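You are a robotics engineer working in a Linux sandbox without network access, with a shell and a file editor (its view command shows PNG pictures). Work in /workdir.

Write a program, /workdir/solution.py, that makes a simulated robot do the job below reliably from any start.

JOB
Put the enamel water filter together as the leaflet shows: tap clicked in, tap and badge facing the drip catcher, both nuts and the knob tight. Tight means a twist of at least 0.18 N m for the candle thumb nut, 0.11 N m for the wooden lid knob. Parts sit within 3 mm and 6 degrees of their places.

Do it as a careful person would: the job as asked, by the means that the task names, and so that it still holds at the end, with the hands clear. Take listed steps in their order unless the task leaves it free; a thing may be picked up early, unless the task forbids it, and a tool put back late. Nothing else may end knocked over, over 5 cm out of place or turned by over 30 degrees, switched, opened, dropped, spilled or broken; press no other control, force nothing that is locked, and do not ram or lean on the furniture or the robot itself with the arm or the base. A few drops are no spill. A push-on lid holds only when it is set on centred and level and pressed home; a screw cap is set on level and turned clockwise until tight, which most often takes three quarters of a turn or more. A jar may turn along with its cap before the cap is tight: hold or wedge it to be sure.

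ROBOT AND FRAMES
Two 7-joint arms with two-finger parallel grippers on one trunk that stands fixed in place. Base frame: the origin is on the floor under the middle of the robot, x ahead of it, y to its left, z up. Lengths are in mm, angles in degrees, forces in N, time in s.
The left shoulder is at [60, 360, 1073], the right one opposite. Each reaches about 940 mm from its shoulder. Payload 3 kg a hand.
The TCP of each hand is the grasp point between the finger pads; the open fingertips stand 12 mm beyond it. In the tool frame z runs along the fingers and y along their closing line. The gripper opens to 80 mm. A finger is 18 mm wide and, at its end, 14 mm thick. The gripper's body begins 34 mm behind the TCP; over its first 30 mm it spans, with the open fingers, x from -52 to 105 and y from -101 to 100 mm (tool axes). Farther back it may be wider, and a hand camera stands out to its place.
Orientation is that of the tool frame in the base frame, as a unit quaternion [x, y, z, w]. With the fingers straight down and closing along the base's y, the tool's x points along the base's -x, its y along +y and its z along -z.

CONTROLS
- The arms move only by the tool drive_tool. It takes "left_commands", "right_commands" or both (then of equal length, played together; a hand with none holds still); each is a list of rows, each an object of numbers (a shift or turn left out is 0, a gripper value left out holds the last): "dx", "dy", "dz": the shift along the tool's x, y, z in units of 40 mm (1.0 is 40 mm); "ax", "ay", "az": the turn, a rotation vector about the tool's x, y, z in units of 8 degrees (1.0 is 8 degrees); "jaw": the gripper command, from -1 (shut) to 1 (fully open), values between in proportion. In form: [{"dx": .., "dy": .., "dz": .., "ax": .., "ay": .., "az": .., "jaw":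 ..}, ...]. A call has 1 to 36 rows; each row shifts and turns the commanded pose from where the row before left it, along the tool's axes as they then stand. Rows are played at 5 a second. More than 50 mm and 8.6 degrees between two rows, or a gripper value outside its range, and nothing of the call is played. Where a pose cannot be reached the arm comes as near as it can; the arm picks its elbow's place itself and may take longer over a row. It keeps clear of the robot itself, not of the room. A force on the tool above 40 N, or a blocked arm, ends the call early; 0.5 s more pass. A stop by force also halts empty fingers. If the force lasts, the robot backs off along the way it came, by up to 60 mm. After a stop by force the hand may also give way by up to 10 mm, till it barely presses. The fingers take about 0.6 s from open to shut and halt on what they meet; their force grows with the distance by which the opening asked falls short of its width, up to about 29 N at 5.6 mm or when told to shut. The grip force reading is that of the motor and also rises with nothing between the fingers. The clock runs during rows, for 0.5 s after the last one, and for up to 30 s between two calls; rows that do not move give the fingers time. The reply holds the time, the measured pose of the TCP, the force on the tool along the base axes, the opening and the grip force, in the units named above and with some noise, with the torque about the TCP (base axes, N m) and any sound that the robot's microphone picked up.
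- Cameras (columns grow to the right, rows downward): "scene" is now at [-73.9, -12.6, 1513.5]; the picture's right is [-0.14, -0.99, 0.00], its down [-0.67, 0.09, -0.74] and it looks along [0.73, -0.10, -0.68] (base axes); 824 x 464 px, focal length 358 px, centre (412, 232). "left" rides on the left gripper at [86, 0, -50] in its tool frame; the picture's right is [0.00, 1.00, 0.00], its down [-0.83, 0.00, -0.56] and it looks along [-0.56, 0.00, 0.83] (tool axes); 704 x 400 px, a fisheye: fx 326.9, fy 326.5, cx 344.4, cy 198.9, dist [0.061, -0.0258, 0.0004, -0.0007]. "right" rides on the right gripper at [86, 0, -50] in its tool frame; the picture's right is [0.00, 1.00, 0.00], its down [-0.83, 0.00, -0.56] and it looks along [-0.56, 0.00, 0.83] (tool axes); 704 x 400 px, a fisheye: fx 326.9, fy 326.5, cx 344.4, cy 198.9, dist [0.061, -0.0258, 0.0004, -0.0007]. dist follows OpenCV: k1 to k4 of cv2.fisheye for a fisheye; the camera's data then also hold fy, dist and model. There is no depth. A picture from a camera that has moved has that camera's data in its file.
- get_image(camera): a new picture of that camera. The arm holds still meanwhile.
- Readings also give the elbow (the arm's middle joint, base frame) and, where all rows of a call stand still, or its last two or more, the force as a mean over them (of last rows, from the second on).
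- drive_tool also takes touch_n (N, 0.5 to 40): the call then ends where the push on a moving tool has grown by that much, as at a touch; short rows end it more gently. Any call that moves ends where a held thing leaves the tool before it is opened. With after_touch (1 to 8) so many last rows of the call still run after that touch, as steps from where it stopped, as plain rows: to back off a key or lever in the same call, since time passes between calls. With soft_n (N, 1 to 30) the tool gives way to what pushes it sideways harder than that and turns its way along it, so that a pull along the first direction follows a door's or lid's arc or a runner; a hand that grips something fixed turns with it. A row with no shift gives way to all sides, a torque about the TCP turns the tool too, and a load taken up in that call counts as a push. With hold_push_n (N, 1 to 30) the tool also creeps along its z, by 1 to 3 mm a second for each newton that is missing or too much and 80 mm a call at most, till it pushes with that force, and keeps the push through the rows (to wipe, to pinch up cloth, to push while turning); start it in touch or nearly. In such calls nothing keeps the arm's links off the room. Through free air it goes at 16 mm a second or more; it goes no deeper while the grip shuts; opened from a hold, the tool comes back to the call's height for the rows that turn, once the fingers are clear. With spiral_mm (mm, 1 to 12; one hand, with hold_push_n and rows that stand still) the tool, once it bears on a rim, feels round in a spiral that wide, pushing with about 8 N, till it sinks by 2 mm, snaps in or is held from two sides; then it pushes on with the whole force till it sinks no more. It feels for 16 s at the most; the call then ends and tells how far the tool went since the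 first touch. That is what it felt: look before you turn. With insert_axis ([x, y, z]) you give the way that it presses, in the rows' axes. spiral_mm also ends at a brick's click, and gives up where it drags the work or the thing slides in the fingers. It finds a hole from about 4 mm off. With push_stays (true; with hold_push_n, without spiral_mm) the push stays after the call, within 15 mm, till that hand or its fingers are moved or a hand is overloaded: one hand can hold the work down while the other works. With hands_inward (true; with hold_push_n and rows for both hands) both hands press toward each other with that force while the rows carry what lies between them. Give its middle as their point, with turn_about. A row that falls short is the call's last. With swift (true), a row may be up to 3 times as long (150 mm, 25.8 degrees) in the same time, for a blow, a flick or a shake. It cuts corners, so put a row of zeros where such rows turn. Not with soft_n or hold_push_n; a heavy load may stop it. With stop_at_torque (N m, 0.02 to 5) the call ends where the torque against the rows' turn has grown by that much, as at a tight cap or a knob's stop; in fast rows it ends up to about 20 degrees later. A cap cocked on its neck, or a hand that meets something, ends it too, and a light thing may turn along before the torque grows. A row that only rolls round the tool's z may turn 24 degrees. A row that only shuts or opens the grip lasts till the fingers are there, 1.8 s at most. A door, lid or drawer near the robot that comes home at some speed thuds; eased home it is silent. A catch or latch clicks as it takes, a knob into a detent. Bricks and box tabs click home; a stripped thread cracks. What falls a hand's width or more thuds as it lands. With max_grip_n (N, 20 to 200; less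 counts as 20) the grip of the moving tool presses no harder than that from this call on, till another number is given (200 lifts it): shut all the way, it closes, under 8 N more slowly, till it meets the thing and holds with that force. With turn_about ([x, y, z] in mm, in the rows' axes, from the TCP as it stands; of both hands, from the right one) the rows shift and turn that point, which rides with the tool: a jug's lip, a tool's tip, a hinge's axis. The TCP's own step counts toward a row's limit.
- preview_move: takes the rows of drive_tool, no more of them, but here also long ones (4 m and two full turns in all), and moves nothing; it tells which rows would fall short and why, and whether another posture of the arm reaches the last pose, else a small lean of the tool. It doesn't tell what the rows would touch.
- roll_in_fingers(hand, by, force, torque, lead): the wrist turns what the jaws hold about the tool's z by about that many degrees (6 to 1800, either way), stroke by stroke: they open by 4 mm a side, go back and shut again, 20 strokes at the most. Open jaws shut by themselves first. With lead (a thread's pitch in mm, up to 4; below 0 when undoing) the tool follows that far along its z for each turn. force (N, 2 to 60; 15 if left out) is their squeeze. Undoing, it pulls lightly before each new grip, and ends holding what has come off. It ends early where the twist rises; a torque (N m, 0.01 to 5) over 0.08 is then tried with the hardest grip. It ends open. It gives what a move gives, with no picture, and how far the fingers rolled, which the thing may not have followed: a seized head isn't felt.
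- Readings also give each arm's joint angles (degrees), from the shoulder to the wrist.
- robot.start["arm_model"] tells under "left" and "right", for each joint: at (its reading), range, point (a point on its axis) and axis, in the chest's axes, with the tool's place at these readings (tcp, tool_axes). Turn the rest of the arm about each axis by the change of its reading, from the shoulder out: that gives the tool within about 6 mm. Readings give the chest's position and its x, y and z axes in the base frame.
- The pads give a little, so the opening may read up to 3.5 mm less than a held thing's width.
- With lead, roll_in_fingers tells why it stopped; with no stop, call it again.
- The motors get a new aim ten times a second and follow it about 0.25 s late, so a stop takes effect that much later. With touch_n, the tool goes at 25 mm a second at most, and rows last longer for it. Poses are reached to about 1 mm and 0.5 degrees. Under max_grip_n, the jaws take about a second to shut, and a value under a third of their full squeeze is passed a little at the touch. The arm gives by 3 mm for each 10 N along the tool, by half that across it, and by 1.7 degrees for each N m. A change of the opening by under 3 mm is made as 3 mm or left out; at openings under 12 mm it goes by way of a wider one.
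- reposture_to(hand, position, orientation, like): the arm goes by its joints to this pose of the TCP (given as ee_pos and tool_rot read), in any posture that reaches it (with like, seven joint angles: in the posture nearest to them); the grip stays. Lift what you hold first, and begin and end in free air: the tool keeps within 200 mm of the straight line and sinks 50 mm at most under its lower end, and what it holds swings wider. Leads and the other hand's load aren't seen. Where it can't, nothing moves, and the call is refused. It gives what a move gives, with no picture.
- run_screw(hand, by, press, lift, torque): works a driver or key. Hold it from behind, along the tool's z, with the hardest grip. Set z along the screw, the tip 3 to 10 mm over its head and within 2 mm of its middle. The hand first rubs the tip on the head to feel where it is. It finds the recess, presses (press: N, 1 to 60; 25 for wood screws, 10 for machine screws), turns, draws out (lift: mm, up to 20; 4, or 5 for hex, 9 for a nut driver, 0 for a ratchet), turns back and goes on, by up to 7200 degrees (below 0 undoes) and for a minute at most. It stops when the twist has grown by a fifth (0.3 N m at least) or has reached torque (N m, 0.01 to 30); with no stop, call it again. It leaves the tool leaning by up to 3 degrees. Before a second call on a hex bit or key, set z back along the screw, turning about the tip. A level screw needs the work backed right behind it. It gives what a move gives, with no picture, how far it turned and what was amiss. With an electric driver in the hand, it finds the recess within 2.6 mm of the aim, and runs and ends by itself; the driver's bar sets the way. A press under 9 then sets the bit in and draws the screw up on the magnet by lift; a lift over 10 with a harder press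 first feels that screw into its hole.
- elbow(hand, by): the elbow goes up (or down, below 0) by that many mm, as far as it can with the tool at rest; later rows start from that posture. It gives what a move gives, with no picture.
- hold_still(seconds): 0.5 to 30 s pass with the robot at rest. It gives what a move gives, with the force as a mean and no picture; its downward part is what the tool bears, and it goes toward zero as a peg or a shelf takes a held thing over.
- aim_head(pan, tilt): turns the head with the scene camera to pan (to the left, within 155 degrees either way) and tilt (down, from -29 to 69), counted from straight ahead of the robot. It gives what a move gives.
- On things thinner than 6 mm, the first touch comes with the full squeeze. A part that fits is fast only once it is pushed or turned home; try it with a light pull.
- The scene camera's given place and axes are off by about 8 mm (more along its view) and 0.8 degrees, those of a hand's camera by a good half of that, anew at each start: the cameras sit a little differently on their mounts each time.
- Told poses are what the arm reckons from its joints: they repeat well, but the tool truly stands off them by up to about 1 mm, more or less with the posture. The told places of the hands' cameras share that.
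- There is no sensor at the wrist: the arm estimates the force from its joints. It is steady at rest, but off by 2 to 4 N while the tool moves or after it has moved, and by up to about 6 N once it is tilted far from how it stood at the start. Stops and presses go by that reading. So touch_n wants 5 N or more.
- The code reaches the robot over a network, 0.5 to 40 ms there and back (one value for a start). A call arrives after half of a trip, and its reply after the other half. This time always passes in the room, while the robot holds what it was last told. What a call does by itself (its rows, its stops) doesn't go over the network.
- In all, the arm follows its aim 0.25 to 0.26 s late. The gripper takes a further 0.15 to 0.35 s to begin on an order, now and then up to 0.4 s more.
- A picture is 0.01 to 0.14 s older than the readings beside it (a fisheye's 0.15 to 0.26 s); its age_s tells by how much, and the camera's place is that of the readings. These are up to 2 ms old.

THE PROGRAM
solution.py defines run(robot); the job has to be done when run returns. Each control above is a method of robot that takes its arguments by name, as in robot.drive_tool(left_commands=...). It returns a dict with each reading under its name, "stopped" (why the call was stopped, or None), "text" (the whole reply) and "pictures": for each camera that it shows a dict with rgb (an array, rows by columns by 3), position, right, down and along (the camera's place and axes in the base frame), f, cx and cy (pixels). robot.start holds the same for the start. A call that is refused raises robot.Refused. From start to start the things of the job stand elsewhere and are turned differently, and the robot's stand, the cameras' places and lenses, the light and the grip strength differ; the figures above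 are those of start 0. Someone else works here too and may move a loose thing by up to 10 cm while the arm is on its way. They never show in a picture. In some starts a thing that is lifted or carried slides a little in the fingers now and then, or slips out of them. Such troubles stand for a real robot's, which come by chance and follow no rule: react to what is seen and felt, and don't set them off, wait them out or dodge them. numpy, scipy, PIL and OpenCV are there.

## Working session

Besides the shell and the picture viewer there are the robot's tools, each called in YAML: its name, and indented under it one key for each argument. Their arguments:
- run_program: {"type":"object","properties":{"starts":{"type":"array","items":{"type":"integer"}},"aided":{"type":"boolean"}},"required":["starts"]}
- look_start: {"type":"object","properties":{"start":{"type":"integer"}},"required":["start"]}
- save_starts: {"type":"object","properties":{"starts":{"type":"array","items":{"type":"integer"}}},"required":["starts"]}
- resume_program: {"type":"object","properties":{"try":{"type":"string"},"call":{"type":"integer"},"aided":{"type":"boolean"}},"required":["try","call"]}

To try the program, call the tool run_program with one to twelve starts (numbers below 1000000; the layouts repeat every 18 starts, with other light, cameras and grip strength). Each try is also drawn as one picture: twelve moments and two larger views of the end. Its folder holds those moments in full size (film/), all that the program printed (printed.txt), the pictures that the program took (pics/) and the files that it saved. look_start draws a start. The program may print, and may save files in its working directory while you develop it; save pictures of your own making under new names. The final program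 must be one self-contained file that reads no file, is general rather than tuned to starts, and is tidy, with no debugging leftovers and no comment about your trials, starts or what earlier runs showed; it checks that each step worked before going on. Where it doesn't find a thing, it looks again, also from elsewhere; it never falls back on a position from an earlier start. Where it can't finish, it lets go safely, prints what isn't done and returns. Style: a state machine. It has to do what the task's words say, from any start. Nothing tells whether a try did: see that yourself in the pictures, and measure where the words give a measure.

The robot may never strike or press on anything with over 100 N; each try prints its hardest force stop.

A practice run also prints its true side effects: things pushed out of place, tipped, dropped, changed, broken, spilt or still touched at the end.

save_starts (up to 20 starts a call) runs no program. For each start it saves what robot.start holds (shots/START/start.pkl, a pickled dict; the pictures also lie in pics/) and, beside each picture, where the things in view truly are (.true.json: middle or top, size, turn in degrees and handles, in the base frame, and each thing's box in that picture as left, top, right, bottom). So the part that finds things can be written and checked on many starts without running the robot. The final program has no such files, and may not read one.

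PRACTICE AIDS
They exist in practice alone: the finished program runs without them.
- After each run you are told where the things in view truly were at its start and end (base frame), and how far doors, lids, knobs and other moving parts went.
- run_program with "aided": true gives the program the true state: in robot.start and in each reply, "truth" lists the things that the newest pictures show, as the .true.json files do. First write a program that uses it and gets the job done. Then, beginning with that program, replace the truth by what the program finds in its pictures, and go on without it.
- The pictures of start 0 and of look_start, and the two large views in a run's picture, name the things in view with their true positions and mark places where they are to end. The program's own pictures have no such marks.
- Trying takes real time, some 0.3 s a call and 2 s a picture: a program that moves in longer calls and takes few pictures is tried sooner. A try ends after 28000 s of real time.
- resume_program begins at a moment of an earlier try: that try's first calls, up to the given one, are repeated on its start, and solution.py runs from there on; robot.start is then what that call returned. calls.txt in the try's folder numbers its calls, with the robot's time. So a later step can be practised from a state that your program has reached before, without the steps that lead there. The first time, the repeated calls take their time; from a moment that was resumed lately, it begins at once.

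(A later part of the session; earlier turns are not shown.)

```bash
cd /workdir && ls -la . src dev && wc -l src/*.py && cat mk.sh && cat src/a_geom.py src/b_view.py
```

```text
.:
total 124
drwxr-xr-x  8 agent agent  4096 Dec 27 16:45 .
drwxr-xr-x 22 root  root   4096 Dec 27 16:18 ..
drwxr-xr-x  2 agent agent  4096 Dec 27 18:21 dev
-rw-r--r--  1 agent agent   619 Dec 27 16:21 lay.py
-rwxr-xr-x  1 agent agent    48 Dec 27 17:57 mk.sh
drwxr-xr-x  2 agent agent  4096 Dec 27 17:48 pics
drwxr-xr-x 57 agent agent  4096 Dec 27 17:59 runs
drwxr-xr-x 20 agent agent  4096 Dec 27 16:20 shots
-rw-r--r--  1 agent agent 82082 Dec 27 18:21 solution.py
drwxr-xr-x  2 agent agent  4096 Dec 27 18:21 src
drwxr-xr-x  3 agent agent  4096 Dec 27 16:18 start0

dev:
total 23304
drwxr-xr-x 2 agent agent     4096 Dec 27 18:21 .
drwxr-xr-x 8 agent agent     4096 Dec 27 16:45 ..
-rw-r--r-- 1 agent agent     2205 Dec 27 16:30 ba.py
-rw-r--r-- 1 agent agent     2896 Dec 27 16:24 base.py
-rw-r--r-- 1 agent agent      575 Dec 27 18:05 cal.py
-rw-r--r-- 1 agent agent     3909 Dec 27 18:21 debug.py
-rw-r--r-- 1 agent agent      420 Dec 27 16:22 e1.py
-rw-r--r-- 1 agent agent     1224 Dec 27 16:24 e2.py
-rw-r--r-- 1 agent agent      822 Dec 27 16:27 e3.py
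-rw-r--r-- 1 agent agent     1085 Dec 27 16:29 e4.py
-rw-r--r-- 1 agent agent     1564 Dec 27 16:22 geo.py
-rw-r--r-- 1 agent agent     1570 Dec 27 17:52 lib.py
-rw-r--r-- 1 agent agent 23687741 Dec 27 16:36 m1.pkl
-rw-r--r-- 1 agent agent     1644 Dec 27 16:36 m1.py
-rw-r--r-- 1 agent agent     2190 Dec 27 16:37 m2.py
-rw-r--r-- 1 agent agent     3179 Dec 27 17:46 m3.py
-rw-r--r-- 1 agent agent     1692 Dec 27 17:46 m4.py
-rw-r--r-- 1 agent agent     3901 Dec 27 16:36 meas.py
-rw-r--r-- 1 agent agent      907 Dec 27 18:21 p1.py
-rw-r--r-- 1 agent agent     1467 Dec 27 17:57 s1.py
-rw-r--r-- 1 agent agent      994 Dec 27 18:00 s2.py
-rw-r--r-- 1 agent agent      637 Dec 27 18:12 s3.py
-rw-r--r-- 1 agent agent      526 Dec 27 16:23 sheet.py
-rw-r--r-- 1 agent agent     2063 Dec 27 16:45 t1.py
-rw-r--r-- 1 agent agent     1034 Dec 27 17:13 t10.py
-rw-r--r-- 1 agent agent     1499 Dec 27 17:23 t11.py
-rw-r--r-- 1 agent agent     1012 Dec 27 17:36 t12.py
-rw-r--r-- 1 agent agent      642 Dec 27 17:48 t13.py
-rw-r--r-- 1 agent agent     2412 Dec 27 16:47 t2.py
-rw-r--r-- 1 agent agent      734 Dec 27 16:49 t3.py
-rw-r--r-- 1 agent agent     1843 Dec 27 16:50 t4.py
-rw-r--r-- 1 agent agent      588 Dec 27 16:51 t5.py
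-rw-r--r-- 1 agent agent     1765 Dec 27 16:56 t6.py
-rw-r--r-- 1 agent agent      431 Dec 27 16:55 t7.py
-rw-r--r-- 1 agent agent     1693 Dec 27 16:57 t8.py
-rw-r--r-- 1 agent agent      523 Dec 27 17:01 t9.py
-rw-r--r-- 1 agent agent      886 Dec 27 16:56 t_common.py
-rw-r--r-- 1 agent agent      635 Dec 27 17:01 t_pick.py
-rw-r--r-- 1 agent agent      156 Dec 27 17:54 v1.py
-rw-r--r-- 1 agent agent      423 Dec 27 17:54 v2.py
-rw-r--r-- 1 agent agent      795 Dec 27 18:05 v3.py
-rw-r--r-- 1 agent agent      561 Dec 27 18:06 v4.py
-rw-r--r-- 1 agent agent     1005 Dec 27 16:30 zoom.py

src:
total 96
drwxr-xr-x 2 agent agent  4096 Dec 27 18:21 .
drwxr-xr-x 8 agent agent  4096 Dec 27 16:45 ..
-rw-r--r-- 1 agent agent  2417 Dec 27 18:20 a_geom.py
-rw-r--r-- 1 agent agent 16158 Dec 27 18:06 b_view.py
-rw-r--r-- 1 agent agent 11032 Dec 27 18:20 c_parts.py
-rw-r--r-- 1 agent agent  9718 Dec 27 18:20 d_find.py
-rw-r--r-- 1 agent agent  6783 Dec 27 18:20 e_arm.py
-rw-r--r-- 1 agent agent  7185 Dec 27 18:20 f_plan.py
-rw-r--r-- 1 agent agent 10533 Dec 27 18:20 g_work.py
-rw-r--r-- 1 agent agent 14347 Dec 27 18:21 h_job.py
   98 src/a_geom.py
  313 src/b_view.py
  241 src/c_parts.py
  185 src/d_find.py
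  143 src/e_arm.py
  139 src/f_plan.py
  236 src/g_work.py
  323 src/h_job.py
 1678 total
#!/bin/sh
cat src/[a-z]_*.py "$@" > solution.py
"""Puts the enamel water filter together, in the order of its leaflet."""
import collections
import contextlib
import functools
import itertools

import cv2
import numpy as np
from scipy import ndimage
from scipy.spatial.transform import Rotation

X, Y, Z = np.eye(3)
TABLE = 730.0


class Setback(Exception):
    """A step did not work out; its text says what was seen or felt."""


# ---------------------------------------------------------------- geometry

def unit(v):
    v = np.asarray(v, float)
    return v / np.maximum(np.linalg.norm(v, axis=-1, keepdims=True), 1e-12)


def dot(a, b):
    return np.sum(a * b, axis=-1)


def turn(axis, degrees=1.0):
    return Rotation.from_rotvec(np.asarray(axis, float) * degrees, degrees=True).as_matrix()


def wrap(degrees):
    return (degrees + 180.0) % 360.0 - 180.0


def heading(degrees):
    a = np.radians(degrees)
    return np.stack([np.cos(a), np.sin(a), np.zeros_like(a)], axis=-1)


def azimuth(v):
    return np.degrees(np.arctan2(v[1], v[0]))


def flat(v):
    """Length of v's horizontal part."""
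    return float(np.hypot(v[0], v[1]))


def at_height(p, z):
    return np.array([p[0], p[1], z], float)


class Pose:
    """A rigid frame: place p and rotation R."""

    def __init__(self, p, R=None):
        self.p = np.array(p, float)
        self.R = np.eye(3) if R is None else np.array(R, float)

    @classmethod
    def level(cls, p, yaw=0.0):
        return cls(p, turn(Z, yaw))

    def __matmul__(self, other):
        return Pose(self(other.p), self.R @ other.R)

    def __call__(self, points):
        return np.asarray(points, float) @ self.R.T + self.p

    def inverse(self):
        return Pose(-self.R.T @ self.p, self.R.T)

    def shifted(self, shift):
        return Pose(self.p + shift, self.R)

    def nudged(self, step, frame=None):
        """Shifted by step[:3] and turned by step[3:] in a frame (by default a level one at p)."""
        frame = frame or Pose(self.p)
        return frame @ Pose(step[:3], turn(step[3:])) @ frame.inverse() @ self

    def distance_to(self, other):
        return float(np.linalg.norm(self.p - other.p))

    def angle_to(self, other):
        return np.degrees(Rotation.from_matrix(self.R.T @ other.R).magnitude())

    @property
    def yaw(self):
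        return azimuth(self.R[:, 0])

    @property
    def tilt(self):
        return np.degrees(np.arccos(np.clip(self.R[2, 2], -1, 1)))


# ---------------------------------------------------------------- pictures

CAMERA_ON_TOOL = np.array([86.0, 0.0, -50.0])
CELL = 3.0
GRID = np.stack(np.meshgrid(np.arange(470, 1050, CELL), np.arange(-780, 780, CELL), TABLE, indexing="ij"), -1)[:, :, 0]
DARK, LIGHT, RED, BLUE, TEAL, WOOD, PALE, ANY = range(8)
CHANNELS = np.array([[-.33, -.33, -.33], [.33, .33, .33], [1, -.5, -.5], [-.7, -.3, 1],
                     [-1, .6, .4], [1, 0, -1], [1, 0, 0], [0, 0, 0]], np.float32)
HUES = {RED: (2, 15, 0.45), WOOD: (25, 14, 0.3), BLUE: (225, 22, 0.35), TEAL: (178, 22, 0.18)}


class Lens:
    """What has been learnt about one hand camera: its mount and its colour cast."""

    def __init__(self):
        self.mount = np.zeros(6)
        self.gains = np.ones(3, np.float32)


class View:
    """One picture of a hand camera, with the tool's pose and opening at that moment."""

    def __init__(self, picture, lens, tool, opening):
        self.rgb = np.asarray(picture["rgb"], np.float32)
        self.lens, self.tool, self.opening = lens, tool, opening
        u, _, vt = np.linalg.svd(np.array([picture[k] for k in ("right", "down", "along")], float))
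        self.told = Pose(picture["position"], (u @ vt).T)
        self.focal = np.array([picture["f"], picture.get("fy", picture["f"])], float)
        self.centre = np.array([picture["cx"], picture["cy"]], float)
        self.dist = np.array(picture["dist"], float)
        self.size = np.array(self.rgb.shape[1::-1])

    def masks(self):
        """How much each pixel looks like each colour, from 0 to 1; the fingers look like none."""
        hsv = cv2.cvtColor(cv2.GaussianBlur(self.rgb * self.lens.gains, (0, 0), 0.8), cv2.COLOR_RGB2HSV)
        hue, saturation, value = cv2.split(hsv)
        masks = {colour: np.clip((width - np.abs(wrap(hue - middle))) / 4, 0, 1) * (value > 25)
                 * np.clip((saturation - least) / 0.1, 0, 1)
                 for colour, (middle, width, least) in HUES.items()}
        around = cv2.morphologyEx(value, cv2.MORPH_CLOSE, np.ones((25, 25), np.uint8))
        dark = np.clip((0.82 - value / (around + 1)) / 0.25, 0, 1) * (saturation < 0.45)
        masks[DARK] = cv2.morphologyEx(dark, cv2.MORPH_CLOSE, np.ones((7, 7), np.uint8))
        masks[PALE] = (cv2.blur(saturation, (5, 5)) < 0.085) & (value > 40)
        coarse = np.stack(np.meshgrid(*[np.arange(1.5, side, 4) for side in self.size]), -1)
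        seen = cv2.resize(self.sees(self.pose.p + 500 * self.rays(coarse)).astype(np.uint8), self.size)
        return {colour: (mask * seen).astype(np.float32) for colour, mask in masks.items()}

    def overhead(self, colour, height):
        """A colour's mask as seen from straight above, on a level plane over the table."""
        return self.sample(self.masks[colour], self.project(GRID + Z * height))

    def balance(self):
        """Sets the lens's gains so that the table comes out grey."""
        patch = np.stack(np.meshgrid(np.arange(560, 950, 8), np.arange(-400, 600, 8), TABLE), -1)[:, :, 0]
        colours = self.sample(self.rgb, self.project(patch))[self.sees(patch)]
        table = np.median(colours[np.ptp(colours, axis=1) < 0.25 * colours.max(1)], 0)
        self.lens.gains = (table.mean() / table).astype(np.float32)

    @property
    def pose(self):
        return self.told @ Pose(self.lens.mount[:3], turn(self.lens.mount[3:]))

    def _stretch(self, angle):
        k, a = self.dist, angle * angle
        return 1 + a * (k[0] + a * (k[1] + a * (k[2] + a * k[3])))

    def project(self, points):
        q = self.pose.inverse()(points)
        r = np.maximum(np.hypot(q[..., 0], q[..., 1]), 1e-9)
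        angle = np.minimum(np.arctan2(r, q[..., 2]), 1.5)
        return self.centre + self.focal * q[..., :2] * (angle * self._stretch(angle) / r)[..., None]

    def rays(self, pixels):
        xy = (np.asarray(pixels, float) - self.centre) / self.focal
        r = angle = np.linalg.norm(xy, axis=-1)
        for _ in range(8):
            angle = r / self._stretch(angle)
        local = np.concatenate([unit(xy) * np.sin(angle)[..., None], np.cos(angle)[..., None]], -1)
        return local @ self.pose.R.T

    def on_plane(self, pixels, z):
        rays, eye = self.rays(pixels), self.pose.p
        return eye + rays * ((z - eye[2]) / np.minimum(rays[..., 2], -1e-3))[..., None]

    def sample(self, image, pixels):
        grid = np.asarray(pixels, np.float32)
        rows = grid.reshape(-1, grid.shape[-2], 2)
        out = cv2.remap(image, rows, None, cv2.INTER_LINEAR, borderMode=cv2.BORDER_REPLICATE)
        return out.reshape(grid.shape[:-1] + image.shape[2:])

    def sees(self, points, screens=()):
        """Which points are in the picture, behind no finger and no cup (foot, radius, height)."""
        points = np.asarray(points, float)
        pixels, eye = self.project(points), self.pose.p
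        seen = np.all((pixels > 3) & (pixels < self.size - 4), -1)
        seen &= np.linalg.norm((pixels - self.centre) / self.focal, axis=-1) < 1.08
        to_tool = self.tool.inverse()
        start, span = to_tool(eye), (points - eye) @ self.tool.R
        span = np.where(np.abs(span) < 1e-9, 1e-9, span)
        half = self.opening / 2
        for side in (1, -1):
            for low, high in (([-10.5, half - 1.5, -9], [10.5, half + 17, 13.5]),
                              ([-13, half + 3, -36], [13, half + 30, -5])):
                ends = (np.array([low, high]) * [1, side, 1] - start) / span[..., None, :]
                enter, leave = ends.min(-2).max(-1), ends.max(-2).min(-1)
                seen &= ~((enter < leave) & (enter < 1) & (leave > 0))
        span = points - eye
        rise = np.where(np.abs(span[..., 2]) < 1e-9, 1e-9, span[..., 2])
        for foot, radius, height in screens:
            off = eye - foot
            a, b = dot(span[..., :2], span[..., :2]) + 1e-9, span[..., :2] @ off[:2]
            root = b * b - a * (off[:2] @ off[:2] - radius ** 2)
            near, far = ((-b + s * np.sqrt(np.maximum(root, 0))) / a for s in (-1, 1))
            floor = -off[2] / rise
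            hidden = (near < floor) & (floor < far) & (0 < floor) & (floor < 0.99)
            for share in (near, far):
                hidden |= (np.abs(off[2] + share * rise - height / 2) < height / 2) & (0 < share) & (share < 0.99)
            seen &= ~(hidden & (root > 0))
        return seen


# ---------------------------------------------------------------- edge models

class Shape:
    """The edges of a part in its own frame.

    An outline lies between two faces and counts where just one of them shows. A mark
    lies on one face. The named colour channel is higher inside the edge than outside.
    cups (foot, radius, height) are the part's upright round walls, which hide what is behind them.
    """

    def __init__(self, *cups):
        self.rows, self.cups = np.zeros((0, 15)), cups

    def screens(self, pose):
        return [(pose(foot), radius, height) for foot, radius, height in self.cups]

    def _add(self, points, tangents, first, second, fillet, channel, outline):
        vectors = np.broadcast_arrays(points, unit(tangents), first, second)
        numbers = np.tile([fillet, channel, outline], (len(points), 1))
        self.rows = np.vstack([self.rows, np.hstack(vectors + (numbers,))])
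        return self

    @staticmethod
    def _circle(radius, z, count):
        out = heading(np.arange(count) * 360.0 / count)
        return out * radius + Z * z, np.cross(Z, out), out

    def rim(self, radius, z, up, channel, fillet=0.0, count=48):
        """Outline of a cylinder's upper (up=1) or lower (up=-1) end."""
        points, tangents, out = self._circle(radius - fillet, z - up * fillet, count)
        return self._add(points, tangents, up * Z, out, fillet, channel, True)

    def ring(self, radius, z, outward, channel, fillet=0.0, count=48):
        """A circle seen from above; its outside is outward (1) or inward (-1)."""
        points, tangents, out = self._circle(radius, z, count)
        return self._add(points, tangents, Z, outward * out, fillet, channel, False)

    def band(self, radius, z, outward, channel, count=48):
        """A circle on a cylinder's wall; its outside is above (1) or below (-1)."""
        points, tangents, out = self._circle(radius, z, count)
        return self._add(points, tangents, out, outward * Z, 0.0, channel, False)

    @staticmethod
    def _line(a, b, step):
        a, b = np.array(a, float), np.array(b, float)
        count = max(2, round(np.linalg.norm(b - a) / step))
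        return a + np.outer((np.arange(count) + 0.5) / count, b - a), b - a

    def rod(self, a, b, radius, channel, step=3.0):
        """Both flanks of a round bar."""
        points, tangent = self._line(a, b, step)
        for side in (1, -1):
            self._add(points, side * tangent, 0 * Z, 0 * Z, radius, channel, False)
        return self

    def mark(self, a, b, face, outward, channel, step=3.0):
        return self._add(*self._line(a, b, step), face, outward, 0.0, channel, False)

    def loop(self, points, faces, channel):
        """A closed mark through points that run anticlockwise as seen from the faces' side."""
        tangents = np.roll(points, -1, 0) - np.roll(points, 1, 0)
        return self._add(points, tangents, faces, unit(np.cross(tangents, faces)), 0.0, channel, False)

    def box(self, low, high, channel, fillet=0.0, step=4.0, skip=()):
        """Outline of a box, without the edges of the faces in skip, given as (axis, side)."""
        ends = np.array([np.add(low, fillet), np.subtract(high, fillet)])
        for along, sides in itertools.product(range(3), itertools.product((0, 1), repeat=2)):
            faces = list(zip([k for k in range(3) if k != along], sides))
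            if any(face in skip for face in faces):
                continue
            a, b = ends.copy()
            for axis, side in faces:
                a[axis] = b[axis] = ends[side, axis]
            normals = [np.eye(3)[axis] * (2 * side - 1) for axis, side in faces]
            self._add(*self._line(a, b, step), *normals, fillet, channel, True)
        return self

    def join(self, other, pose=Pose([0, 0, 0])):
        rows = other.rows.copy()
        rows[:, :12] = (rows[:, :12].reshape(-1, 3) @ pose.R.T).reshape(-1, 12)
        rows[:, :3] += pose.p
        self.rows = np.vstack([self.rows, rows])
        return self

    def contour(self, eye):
        """Points, outward normals and channels of the edges as seen from eye (own frame)."""
        points, tangents, first, second = (self.rows[:, k:k + 3] for k in (0, 3, 6, 9))
        fillet, channel, outline = self.rows[:, 12], self.rows[:, 13], self.rows[:, 14] > 0
        sight = unit(eye - points)
        a, b = dot(first, sight), dot(second, sight)
        shown = np.where(outline, a * b < 0, (a > 0.12) | ~first.any(1))
        normals = unit(np.cross(tangents, sight))
        hint = np.where(outline[:, None], first + second, second)
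        normals *= np.where(dot(normals, hint) < 0, -1, 1)[:, None]
        across = np.cross(tangents, normals)
        lean = fillet / np.maximum(np.abs(dot(across, eye - points)), fillet + 1e-6)
        across *= np.sign(dot(across, sight))[:, None]
        touch = normals * np.sqrt(1 - lean ** 2)[:, None] + across * lean[:, None]
        points = points + touch * fillet[:, None]
        return points[shown], normals[shown], channel[shown].astype(int)


class Match:
    """The edges of a shape found in one view, each within reach pixels of its model point."""

    def __init__(self, shape, pose, view, reach, screens=()):
        points, normals, channel = shape.contour(pose.inverse()(view.pose.p))
        seen = view.sees(pose(points), [*screens, *shape.screens(pose)])
        points, normals, channel = points[seen], normals[seen], channel[seen]
        self.view, self.expected = view, len(points)
        self.points, self.pixels, self.normals = np.zeros((0, 3)), np.zeros((0, 2)), np.zeros((0, 2))
        if not self.expected:
            return
        pixels = view.project(pose(points))
        along = np.cross(normals @ pose.R.T, unit(pose(points) - view.pose.p))
        tangent = unit(view.project(pose(points) + 0.1 * along) - pixels)
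        outward = tangent[:, ::-1] * [1, -1]
        outward *= np.sign(dot(outward, view.project(pose(points + 0.1 * normals)) - pixels))[:, None]
        steps = np.arange(-reach - 2.0, reach + 2.1, 0.5)
        line = pixels[:, None] + steps[None, :, None] * outward[:, None]
        strips = [view.sample(view.rgb, line + s * tangent[:, None]) for s in (-1, 0, 1)]
        colours = np.mean(strips, 0) * view.lens.gains
        fall = -2 * ndimage.gaussian_filter1d(colours, 1.4, axis=1, order=1, mode="nearest")
        strength = np.where((channel == ANY)[:, None], np.linalg.norm(fall, axis=2) / 1.7,
                            dot(fall, CHANNELS[channel][:, None]))
        score = strength * np.exp(-0.5 * (steps / (reach + 1.0)) ** 2)
        peaks = (strength >= np.roll(strength, 1, 1)) & (strength >= np.roll(strength, -1, 1))
        score[~peaks | (np.abs(steps) > reach)] = 0
        best, each = np.clip(score.argmax(1), 1, len(steps) - 2), np.arange(len(points))
        before, peak, after = (strength[each, best + k] for k in (-1, 0, 1))
        offset = steps[best] + 0.25 * (before - after) / np.minimum(before - 2 * peak + after, -1e-6)
        found = (score.max(1) > 0) & (peak > 1.5 + 0.012 * colours.mean((1, 2)))
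        self.points, self.normals = points[found], outward[found]
        self.pixels = (pixels + offset[:, None] * outward)[found]

    def errors(self, pose):
        return dot(self.view.project(pose(self.points)) - self.pixels, self.normals)

    def slopes(self, pose, about):
        """How the errors change as the shape is nudged: shifted, and turned about a point."""
        points = pose(self.points)
        pixels = self.view.project(points[:, None] + 0.01 * np.vstack([np.zeros(3), np.eye(3)]))
        shift = dot(pixels[:, 1:] - pixels[:, :1], self.normals[:, None]) / 0.01
        return np.hstack([shift, np.radians(np.cross(points - about, shift))])


class Fit:
    """A fitted pose; support is the share of the expected edge points that lie on an edge."""

    def __init__(self, pose, matches):
        self.pose = pose
        self.expected = sum(m.expected for m in matches)
        self.hits = sum(int(np.sum(np.abs(m.errors(pose)) < 1.2)) for m in matches)
        self.support = self.hits / max(self.expected, 1)
        self.merit = self.hits - 0.5 * self.expected

    @property
    def good(self):
        return self.support > 0.6 and self.hits >= 12


def robust_step(slopes, errors, scale, values, spread):
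    """One Gauss-Newton step that makes little of errors beyond scale."""
    weighted = slopes / (1 + (errors / scale) ** 2)[:, None]
    prior = 1 / np.asarray(spread, float) ** 2
    return -np.linalg.solve(weighted.T @ slopes + np.diag(prior), weighted.T @ errors + prior * values)


SLIDE = (50, 50, 0, 0, 0, 0)
SLIDE_TURN = (50, 50, 0, 0, 0, 50)


def fit(shape, pose, views, spread=SLIDE, reaches=(10, 5, 2.5, 2), screens=(), frame=None):
    """Moves pose until the shape's edges lie on those of the views.

    spread tells how far each shift (mm) and turn (degrees) in frame is likely to go; 0 holds it.
    """
    frame = frame or Pose(pose.p)
    free, step, matches = np.flatnonzero(spread), np.zeros(6), []
    for reach in reaches:
        matches = [Match(shape, pose.nudged(step, frame), view, reach, screens) for view in views]
        if sum(len(m.points) for m in matches) < 6:
            break
        for scale in (reach, reach / 2, reach / 4):
            moved = pose.nudged(step, frame)
            slopes = np.vstack([m.slopes(moved, frame(step[:3])) for m in matches])
            slopes = (slopes.reshape(-1, 3) @ frame.R).reshape(-1, 6)[:, free]
            errors = np.concatenate([m.errors(moved) for m in matches])
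            step[free] += robust_step(slopes, errors, scale, step[free], np.array(spread)[free])
    return Fit(pose.nudged(step, frame), matches)
```

```bash
cd /workdir && cat src/c_parts.py src/d_find.py
```

```text
# ---------------------------------------------------------------- the parts

DOWN = np.diag([-1.0, 1.0, -1.0])
RIM_RADIUS, POT_HEIGHT, ROD_OFFSET, ROD_TOP = 83.6, 120.0, 39.0, 108.0
SEAT, FRAME = np.array([42.8, 0, 66.0]), np.array([-102.7, 0, 14.0])
STEM_HEIGHT, SOCKET_MOUTH = 34.2, 104.4
POT_WALL = (0 * Z, 83.0, 116.0)


def hand(p, yaw, lean=(0, 0, 0)):
    """A tool pose with the fingers down, then swung by |lean| degrees toward lean.

    At yaw 0 the fingers close along the base's y and the camera looks along its x.
    """
    return Pose(p, turn(np.cross(lean, Z)) @ turn(Z, yaw) @ DOWN)


def hand_angles(pose):
    """The yaw and lean of hand() for a tool pose."""
    fingers = pose.R[:, 2]
    lean = unit(at_height(fingers, 0)) * np.degrees(np.arctan2(flat(fingers), -fingers[2]))
    return azimuth((turn(np.cross(Z, lean)) @ pose.R @ DOWN)[:, 0]), lean


def pinch(p, yaw, lean=0.0):
    """A tool pose whose fingers close along a level line."""
    return hand(p, yaw, lean * heading(yaw))


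def outside(*excess):
    """Signed distance to a solid, from the excess over each of its bounds."""
    excess = np.stack(excess)
    return np.linalg.norm(np.maximum(excess, 0), axis=0) + np.minimum(excess.max(0), 0)


class Drum:
    """An upright cylinder or tube."""

    def __init__(self, radius, low, high, bore=-1e3, x=0.0, y=0.0):
        self.radius, self.low, self.high, self.bore, self.centre = radius, low, high, bore, [x, y, 0]

    def distance(self, points):
        r, z = np.linalg.norm((points - self.centre)[:, :2], axis=1), points[:, 2]
        return outside(np.maximum(r - self.radius, self.bore - r), np.maximum(self.low - z, z - self.high))

    def cloud(self):
        ring = heading(np.linspace(0, 360, 8 + int(self.radius / 4), endpoint=False)) * self.radius
        heights = np.linspace(self.low, self.high, 2 + int((self.high - self.low) / 40))
        core = Z * heights.mean() + X * max(self.bore + self.radius, 0) / 2
        return np.vstack([ring + Z * z for z in heights] + [core]) + self.centre


class Block:
    def __init__(self, low, high):
        self.low, self.high = np.array(low, float), np.array(high, float)

    def distance(self, points):
        return outside(*np.maximum(self.low - points, points - self.high).T)

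    def cloud(self):
        spans = [np.linspace(a, b, 2 + int((b - a) / 30)) for a, b in zip(self.low, self.high)]
        return np.array([*itertools.product(*spans), (self.low + self.high) / 2])


def annulus(inner, outer, centre=0.0):
    return lambda x, y: (np.hypot(x - centre, y) >= inner) & (np.hypot(x - centre, y) <= outer)


def oblong(half_x, half_y, hole=(0, 0), centre=0.0):
    return lambda x, y: ((np.abs(x - centre) <= half_x) & (np.abs(y) <= half_y)
                         & ((np.abs(x - centre) >= hole[0]) | (np.abs(y) >= hole[1])))


class Kind:
    """What all parts of one kind share. Its frame has the origin under the part's middle.

    patches (colour, height, weight, region) tell how it looks from afar, at each of yaws; shape
    holds its edges and solids its bulk. grips are tool poses on it, width what the jaws read
    there, and mark the edges that tell a pot's yaw.
    """

    def __init__(self, name, shape, solids, patches=(), yaws=(0,), grips=(), width=0.0, mark=None):
        self.name, self.shape, self.solids, self.patches = name, shape, solids, patches
        self.yaws, self.grips, self.width, self.mark = yaws, grips, width, mark
        self.cloud = np.vstack([solid.cloud() for solid in solids])
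        self.radius, self.height = np.linalg.norm(self.cloud[:, :2], axis=1).max(), self.cloud[:, 2].max()
        self.round = len(yaws) == 1
        self.spread = SLIDE if self.round else SLIDE_TURN
        self.gape = min(width + 26, 70)

    def distance(self, pose, points):
        local = pose.inverse()(points)
        return np.min([solid.distance(local) for solid in self.solids], 0)


def round_grips(height, leans):
    return [pinch(Z * max(height, 13.5 + abs(lean) / 12), yaw, lean)
            for yaw in range(0, 360, 15) for lean in leans]


def puck_kind(name, radius, height, hole, colour, width, grip_height):
    shape = Shape((0 * Z, radius - 1.5, height - 1)).rim(radius, height, 1, colour, 1.3).rim(radius, 0, -1, colour, 1.3)
    if hole:
        shape.ring(hole, height, -1, colour, count=12)
    patches = [(colour, height, 1, annulus(hole + 2, radius - 2)), (colour, height / 2, -1, annulus(25, 31))]
    return Kind(name, shape, [Drum(radius, 0, height)], patches, width=width,
                grips=round_grips(grip_height, (0, 20, -20, -35, -50)))


def candle_kind():
    shape = Shape((0 * Z, 21, 69)).rim(22.75, 72, 1, BLUE, 1).rim(22.75, 66, -1, BLUE, 1).rim(22.75, 0, -1, BLUE, 1)
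    patches = [(BLUE, 72, 1, annulus(12, 21)), (BLUE, 69, -1, annulus(29, 35))]
    return Kind("filter candle", shape.ring(4.75, 72, -1, BLUE, count=12), [Drum(22.75, 0, 72)], patches,
                grips=round_grips(68, (0, 20, -20, 35, -35, -50)), width=42.7)


def pot_kind(name, mark, extras):
    shape = Shape(POT_WALL).ring(83.65, 118.15, 1, DARK, 1.87, 60).ring(83.65, 118.15, -1, DARK, 1.87, 60)
    patches = [(DARK, 118, 1.3, annulus(81.5, 85.8)), (DARK, 118, -1, annulus(66, 76))]
    grips = [pinch(heading(side) * RIM_RADIUS + Z * height, side + way, lean)
             for side in range(0, 360, 15) for way in (90, -90)
             for lean, height in ((0, 100), (15, 102), (-15, 102), (30, 109), (-30, 109))]
    solids = [Drum(85.5, 0, POT_HEIGHT, 80), Drum(50, 0, 14)] + extras
    return Kind(name, shape, solids, patches, grips=grips, width=3.8, mark=mark)


def tank_kind():
    socket = Shape().ring(12.9, SOCKET_MOUTH, 1, ANY, count=24).ring(8.8, SOCKET_MOUTH, -1, ANY, count=24)
    socket.rod(Z * 89, Z * 103, 12.9, ANY, step=2)
    mark = Shape(POT_WALL).join(socket, Pose(Z * STEM_HEIGHT, turn(Y, -90)))
    return pot_kind("tank", mark, [Block([-SOCKET_MOUTH, -13, 21], [-85, 13, 47])])


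def chamber_kind():
    around = np.radians(np.arange(0, 360, 9))
    out = heading(180 + 15.8 * np.cos(around))
    mark = Shape(POT_WALL).loop(out * 85.4 + np.outer(67.7 + 11.3 * np.sin(around), Z), out, PALE)
    for y in (ROD_OFFSET, -ROD_OFFSET):
        mark.rod([0, y, 60], [0, y, ROD_TOP - 1], 3.9, ANY, step=4)
    return pot_kind("top chamber", mark, [Drum(4, 0, ROD_TOP, y=y) for y in (ROD_OFFSET, -ROD_OFFSET)])


def lid_kind():
    shape = Shape((Z * 9, 84, 3)).ring(85.2, 10, 1, TEAL, count=90)
    patches = [(TEAL, 14, 1.1, annulus(30, 80)), (TEAL, 10, -1, annulus(95, 105))]
    solids = [Drum(87, 0, 14), Drum(55, 0, 23), Drum(12, 0, 39), Drum(4, 0, 51)]
    return Kind("lid", shape, solids, patches, width=23.5,
                grips=round_grips(40, (0, 10, 20, -10, -20, -30)))


def stand_kind():
    shape = Shape((at_height(SEAT, 55), 95, 16))
    shape.box([-142.5, -100.3, 0], [142.5, 100.3, 14.5], WOOD, 5, step=8, skip=[(0, 1)])
    seat = Shape().rim(97.2, 73.8, 1, WOOD, 1.4, 64).ring(90.5, 73.8, -1, LIGHT, count=48)
    shape.join(seat, Pose(at_height(SEAT, 0)))
    solids = [Block([-142.5, -100, 0], [142.5, 100, 14]), Drum(97.3, 54, 74, 87, x=SEAT[0]),
              Drum(88, 14, 66, x=SEAT[0])]
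    for side in (1, -1):
        y, (front, back) = side * 46.8, FRAME[0] + np.array([-26.5, 26.5])
        shape.mark([front, y, 20.5], [back, y, 20.5], Z, -side * Y, LIGHT, step=6)
        for x, inward in ((front, X), (back, -X)):
            shape.mark([x, y, 20.5], [x, side * 15, 20.5], Z, inward, LIGHT, step=6)
    patches = [(WOOD, 14, 0.5, oblong(138, 96)), (WOOD, 72, 0.6, annulus(0, 93, SEAT[0])),
               (WOOD, 7, -1.2, oblong(82, 124, (66, 108), -85))]
    grips = [pinch([-114, 0, 27.5], yaw) for yaw in (0, 180)]
    return Kind("stand", shape, solids, patches, range(-40, 41, 8), grips, 26)


def catcher_kind():
    shape = Shape().box([-24.8, -44.8, 0], [24.8, 44.8, 21.8], DARK, 2.8)
    corners = np.array([[21, 41, 22], [-21, 41, 22], [-21, -41, 22], [21, -41, 22]])
    for a, b, outward in zip(corners, np.roll(corners, -1, 0), (Y, -X, -Y, X)):
        shape.mark(a, b, Z, outward, LIGHT, step=5)
    patches = [(DARK, 11, 1.2, oblong(28, 48)), (DARK, 11, -1.2, oblong(46, 66, (37, 57)))]
    grips = [pinch([0, y, 25], yaw, lean) for y in (30, 0, -30) for yaw in (90, -90) for lean in (0, 20, -20, -35)]
    return Kind("drip catcher", shape, [Block([-25, -45, 0], [25, 45, 22])], patches, range(0, 180, 15),
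                grips=grips, width=49.2)


def tap_kind():
    """The tap's origin lies where the table is under it as it lies on its rest, stem along x."""
    stem = Shape().rod(Z * 13, Z * 26, 6.8, ANY, step=2).rim(6.8, 27.7, 1, ANY, 2, count=16)
    shape = Shape().box([-30, -11, 24], [10.3, 11, 44.4], ANY, 1.5, step=3, skip=[(2, 0)])
    shape.box([-24.5, -5.7, 49], [-16.4, 5.7, 75.1], DARK, 3.2, step=2, skip=[(2, 0)])
    shape.join(stem, Pose(Z * STEM_HEIGHT, turn(Y, 90)))
    patches = [(WOOD, 10, 1.0, oblong(24, 22, centre=-9)), (WOOD, 10, -1, annulus(50, 58, -9)),
               (DARK, 66, 0.5, annulus(0, 5, -20.5))]
    solids = [Block([-30, -12, 9], [11, 12, 45]), Block([-25, -6, 45], [-16, 6, 75]),
              Block([11, -7, 27], [28, 7, 41])]
    return Kind("tap", shape, solids, patches, range(0, 360, 15), width=23.8,
                grips=[pinch([-13, 0, 43.5], 0, lean) for lean in (20, 25, 30)])


STAND, CATCHER, TANK, TAP = stand_kind(), catcher_kind(), tank_kind(), tap_kind()
CHAMBER, CANDLE, LID = chamber_kind(), candle_kind(), lid_kind()
SEAL = puck_kind("candle seal", 16, 10, 4.5, RED, 28.6, 13.5)
NUT = puck_kind("thumb nut", 15, 14, 4.15, BLUE, 28.7, 16)
KNOB = puck_kind("lid knob", 15.8, 22, 0, WOOD, 31, 17)
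REST = Kind("tap rest", Shape(), [Block([-33, -22, 0], [15, 22, 24])])


class Part:
    """One part: where it is (None while lost), and its place on the part that takes it.

    Once it is placed, it follows that part.
    """

    def __init__(self, kind, base=None, place=None):
        self.kind, self.base, self.place = kind, base, place
        self.placed, self._pose = False, None

    @property
    def pose(self):
        return self.base.pose @ self._pose if self.placed else self._pose

    @pose.setter
    def pose(self, pose):
        self._pose = self.base.pose.inverse() @ pose if self.placed else pose

    def set(self, pose, placed):
        self.placed = placed
        self.pose = pose

    def stands_on(self, other):
        return self.placed and (self.base is other or self.base.stands_on(other))

    @property
    def goal(self):
        return self.base.pose @ self.place

    def distance(self, points):
        return self.kind.distance(self.pose, points)

    def gap(self, kind, pose):
        """The least distance to a part of that kind at that pose."""
        apart = flat(pose.p - self.pose.p) - kind.radius - self.kind.radius
        if apart > 80:
            return apart
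        return min(self.distance(pose(kind.cloud)).min(), kind.distance(pose, self.pose(self.kind.cloud)).min())


# ---------------------------------------------------------------- finding parts

@functools.cache
def stencil(region, yaw):
    """A patch's region, turned by yaw, as a filter that takes the mean over it."""
    x, y = np.meshgrid(*[np.arange(-70, 71) * CELL] * 2, indexing="ij")
    c, s, _ = heading(yaw)
    inside = region(c * x + s * y, c * y - s * x)
    reach = np.abs(np.argwhere(inside) - 70).max()
    return (inside / inside.sum())[70 - reach:71 + reach, 70 - reach:71 + reach].astype(np.float32)


def guesses(kind, view, count):
    """The poses on the table at which the kind's colour patches suit a view best."""
    planes = [(weight * view.overhead(colour, height), region) for colour, height, weight, region in kind.patches]
    scores = np.array([sum(cv2.filter2D(plane, -1, stencil(region, yaw), borderType=cv2.BORDER_CONSTANT)
                           for plane, region in planes) for yaw in kind.yaws])
    for _ in range(count):
        k, i, j = np.unravel_index(scores.argmax(), scores.shape)
        if scores[k, i, j] < 0.35:
            return
        yield Pose.level(GRID[i, j], kind.yaws[k])
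        near = int(np.clip(kind.radius / 2, 15, 40) / CELL)
        alike = np.abs(wrap(np.array(kind.yaws) - kind.yaws[k])) < 20
        scores[alike, max(i - near, 0):i + near + 1, max(j - near, 0):j + near + 1] = 0


def find_mark(kind, pose, views, screens):
    """Fits a pot's yaw by its mark. Where none shows, the mark is taken to be on the hidden side."""
    yaws = np.arange(0, 360, 4)
    poses = [Pose.level(pose.p, yaw) for yaw in yaws]
    matches = [[Match(kind.mark, p, view, 4, screens) for view in views] for p in poses]
    merits = np.array([sum(len(m.points) - 0.5 * m.expected for m in each) for each in matches])
    merits += 0.1 * ndimage.gaussian_filter1d(merits, 8, mode="wrap")
    peaks = np.flatnonzero(merits == ndimage.maximum_filter1d(merits, 5, mode="wrap"))
    fits = [fit(kind.mark, poses[k], views, (1, 1, 0, 0, 0, 5), (5, 3, 2), screens)
            for k in peaks[np.argsort(-merits[peaks])][:5]]
    best = max(fits, key=lambda found: found.merit)
    best.pose = Pose.level(pose.p, best.pose.yaw)
    return best


def landmarks(views):
    """Sightings (part, view, its pose in that view alone) of the plainest parts, each seen often."""
    sightings = []
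    for kind in (TANK, LID, STAND, CANDLE, SEAL, NUT, KNOB):
        seen = {}
        for view in views:
            for guess in guesses(kind, view, 3):
                found = fit(kind.shape, guess, [view], kind.spread, (8, 6, 4, 2))
                if found.good and found.hits >= 20:
                    part = next((p for p in seen if p.pose.distance_to(found.pose) < 28), None) or Part(kind)
                    part.pose = part.pose or found.pose
                    seen.setdefault(part, {})[view] = found.pose
        sightings += [(part, *item) for part in seen if len(seen[part]) >= 3 for item in seen[part].items()]
    return sightings


def calibrate(sightings):
    """Fits the cameras' mounts to the sightings.

    Each view may also be off a little by itself, as the told poses of an arm are.
    """
    parts = list({part: None for part, _, _ in sightings})
    views = list({view: None for _, view, _ in sightings})
    lenses = list({view.lens: None for view in views})
    blocks = {item: slice(6 * k, 6 * k + 6) for k, item in enumerate(lenses + parts + views)}
    spread = np.concatenate([[8, 8, 8, 1, 1, 1]] * len(lenses) + [[0.4] * 3 + [0.04] * 3] * len(views))
    spread = np.insert(spread, 6 * len(lenses), np.concatenate([part.kind.spread for part in parts]) + 1e-4)
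    origins = {part: part.pose for part in parts} | {view: view.told for view in views}
    values = np.zeros(len(spread))
    for reach in (None, 3, 2):
        matches = [(part, Match(part.kind.shape, part.pose if reach else pose, view, reach or 2))
                   for part, view, pose in sightings]
        for scale in (1, 0.5, 0.5) if reach else (30, 10, 4, 2, 1):
            rows = []
            for part, match in matches:
                view, row = match.view, np.zeros((len(match.points), len(values)))
                row[:, blocks[part]] = match.slopes(part.pose, part.pose.p)
                row[:, blocks[view]] = -match.slopes(part.pose, view.pose.p)
                row[:, blocks[view.lens]] = (row[:, blocks[view]].reshape(-1, 3) @ view.told.R).reshape(-1, 6)
                rows.append(row)
            errors = np.concatenate([match.errors(part.pose) for part, match in matches])
            values += robust_step(np.vstack(rows), errors, scale, values, spread)
            for lens in lenses:
                lens.mount = values[blocks[lens]].copy()
            for part in parts:
                part.pose = origins[part].nudged(values[blocks[part]])
            for view in views:
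                view.told = origins[view].nudged(values[blocks[view]])


class Scene:
    """All parts as they were last seen, and where the table is bare."""

    def __init__(self):
        self.stand, self.rest = Part(STAND), Part(REST)
        self.catcher, self.tank = Part(CATCHER, self.stand, Pose(FRAME)), Part(TANK, self.stand, Pose(SEAT))
        self.tap = Part(TAP, self.tank, Pose([-118.3, 0, 0]))
        self.chamber = Part(CHAMBER, self.tank, Pose(Z * 110))
        self.seals, self.candles, self.nuts = (
            [Part(kind, self.chamber, Pose([0, y, z])) for y in (ROD_OFFSET, -ROD_OFFSET)]
            for kind, z in ((SEAL, 14), (CANDLE, 24), (NUT, 96)))
        self.lid = Part(LID, self.chamber, Pose(Z * 113))
        self.knob = Part(KNOB, self.lid, Pose(Z * 40))
        self.parts = [self.tank, self.chamber, self.stand, self.lid, *self.candles, self.knob,
                      *self.nuts, *self.seals, self.catcher, self.tap]
        self.bare = np.zeros(GRID.shape[:2], bool)

    def known(self, *but):
        return [part for part in (*self.parts, self.rest) if part.pose and part not in but]

    def screens(self, *but):
        return [screen for part in self.known(*but) for screen in part.kind.shape.screens(part.pose)]

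    def sight(self, part, views, shape=None, spread=None, frame=None):
        """Fits the part near its known pose. Its height may give a little, as the camera's is unsure."""
        spread = spread or (10, 10, 1.5, 0, 0, 0 if part.kind.round else 10)
        nearest = min(view.pose.distance_to(part.pose.shifted(Z * part.kind.height / 2)) for view in views)
        reach = float(np.clip(1800 / nearest, 6, 16))
        return fit(shape or part.kind.shape, part.pose, views, spread, (reach, reach / 2, 3, 2),
                   self.screens(part), frame)

    def follow(self, part, views):
        """Brings the part's pose up to date if it is near where it was; tells whether it is."""
        found = self.sight(part, views)
        if found.good:
            part.pose = Pose.level(at_height(found.pose.p, part.pose.p[2]), found.pose.yaw)
        return found.good

    def search(self, part, views, within=np.inf):
        """Seeks the part on the table where no other part is; tells whether it was found."""
        kind, others, screens = part.kind, self.known(part, self.rest), self.screens(part)

        def possible(pose):
            return ((not part.pose or flat(pose.p - part.pose.p) < within)
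                    and all(other.gap(kind, pose) > -4 for other in others if not other.stands_on(part)))

        tried, fits = [], []
        for guess in itertools.chain(*[guesses(kind, view, 4) for view in views]):
            if possible(guess) and not any(guess.distance_to(t) < 8 and guess.angle_to(t) < 10 for t in tried):
                tried.append(guess)
                fits.append(fit(kind.shape, guess, views, kind.spread, (10, 5, 3, 2), screens))
        best = max((f for f in fits if f.good and possible(f.pose)), key=lambda f: f.merit, default=None)
        if best:
            yaw = part.pose.yaw if kind.round and part.pose else best.pose.yaw
            part.set(Pose.level(best.pose.p, yaw), False)
        return bool(best)

    def notice(self, view, *but):
        """Seeks the loose parts that this view should show and does not."""
        for part in self.known(self.rest, *but):
            if not part.placed:
                found = self.sight(part, [view])
                if found.expected >= 30 and found.support < 0.35:
                    self.search(part, [view], 130)

    def find_yaw(self, pot, views):
        """Sets a pot's yaw by its mark; tells whether the mark showed."""
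        found = find_mark(pot.kind, pot.pose, views, self.screens(pot))
        pot.pose = found.pose
        return found.hits >= 20 and found.support > 0.5

    def take_stock(self, views):
        """Finds all loose parts in a survey's views; gives those that did not show."""
        first = not self.known()
        if first:
            sightings = landmarks(views)
            if len(sightings) < 10:
                return self.parts
            calibrate(sightings)
        missing = [part for part in self.parts if not part.placed
                   and not (part.pose and self.follow(part, views)) and not self.search(part, views)]
        pots = [pot for pot in (self.tank, self.chamber) if not pot.placed and pot not in missing]
        if len(pots) == 2:
            poses = [pot.pose for pot in pots]
            poses.sort(key=lambda pose: max(find_mark(CHAMBER, pose, views, ()).merit, 0))
            self.tank.pose, self.chamber.pose = poses
        for pot in pots:
            self.find_yaw(pot, views)
        self.rest.pose = self.rest.pose or self.tap.pose
        self.bare = np.max([view.overhead(PALE, 0) for view in views], 0) > 0.5
        return missing
```

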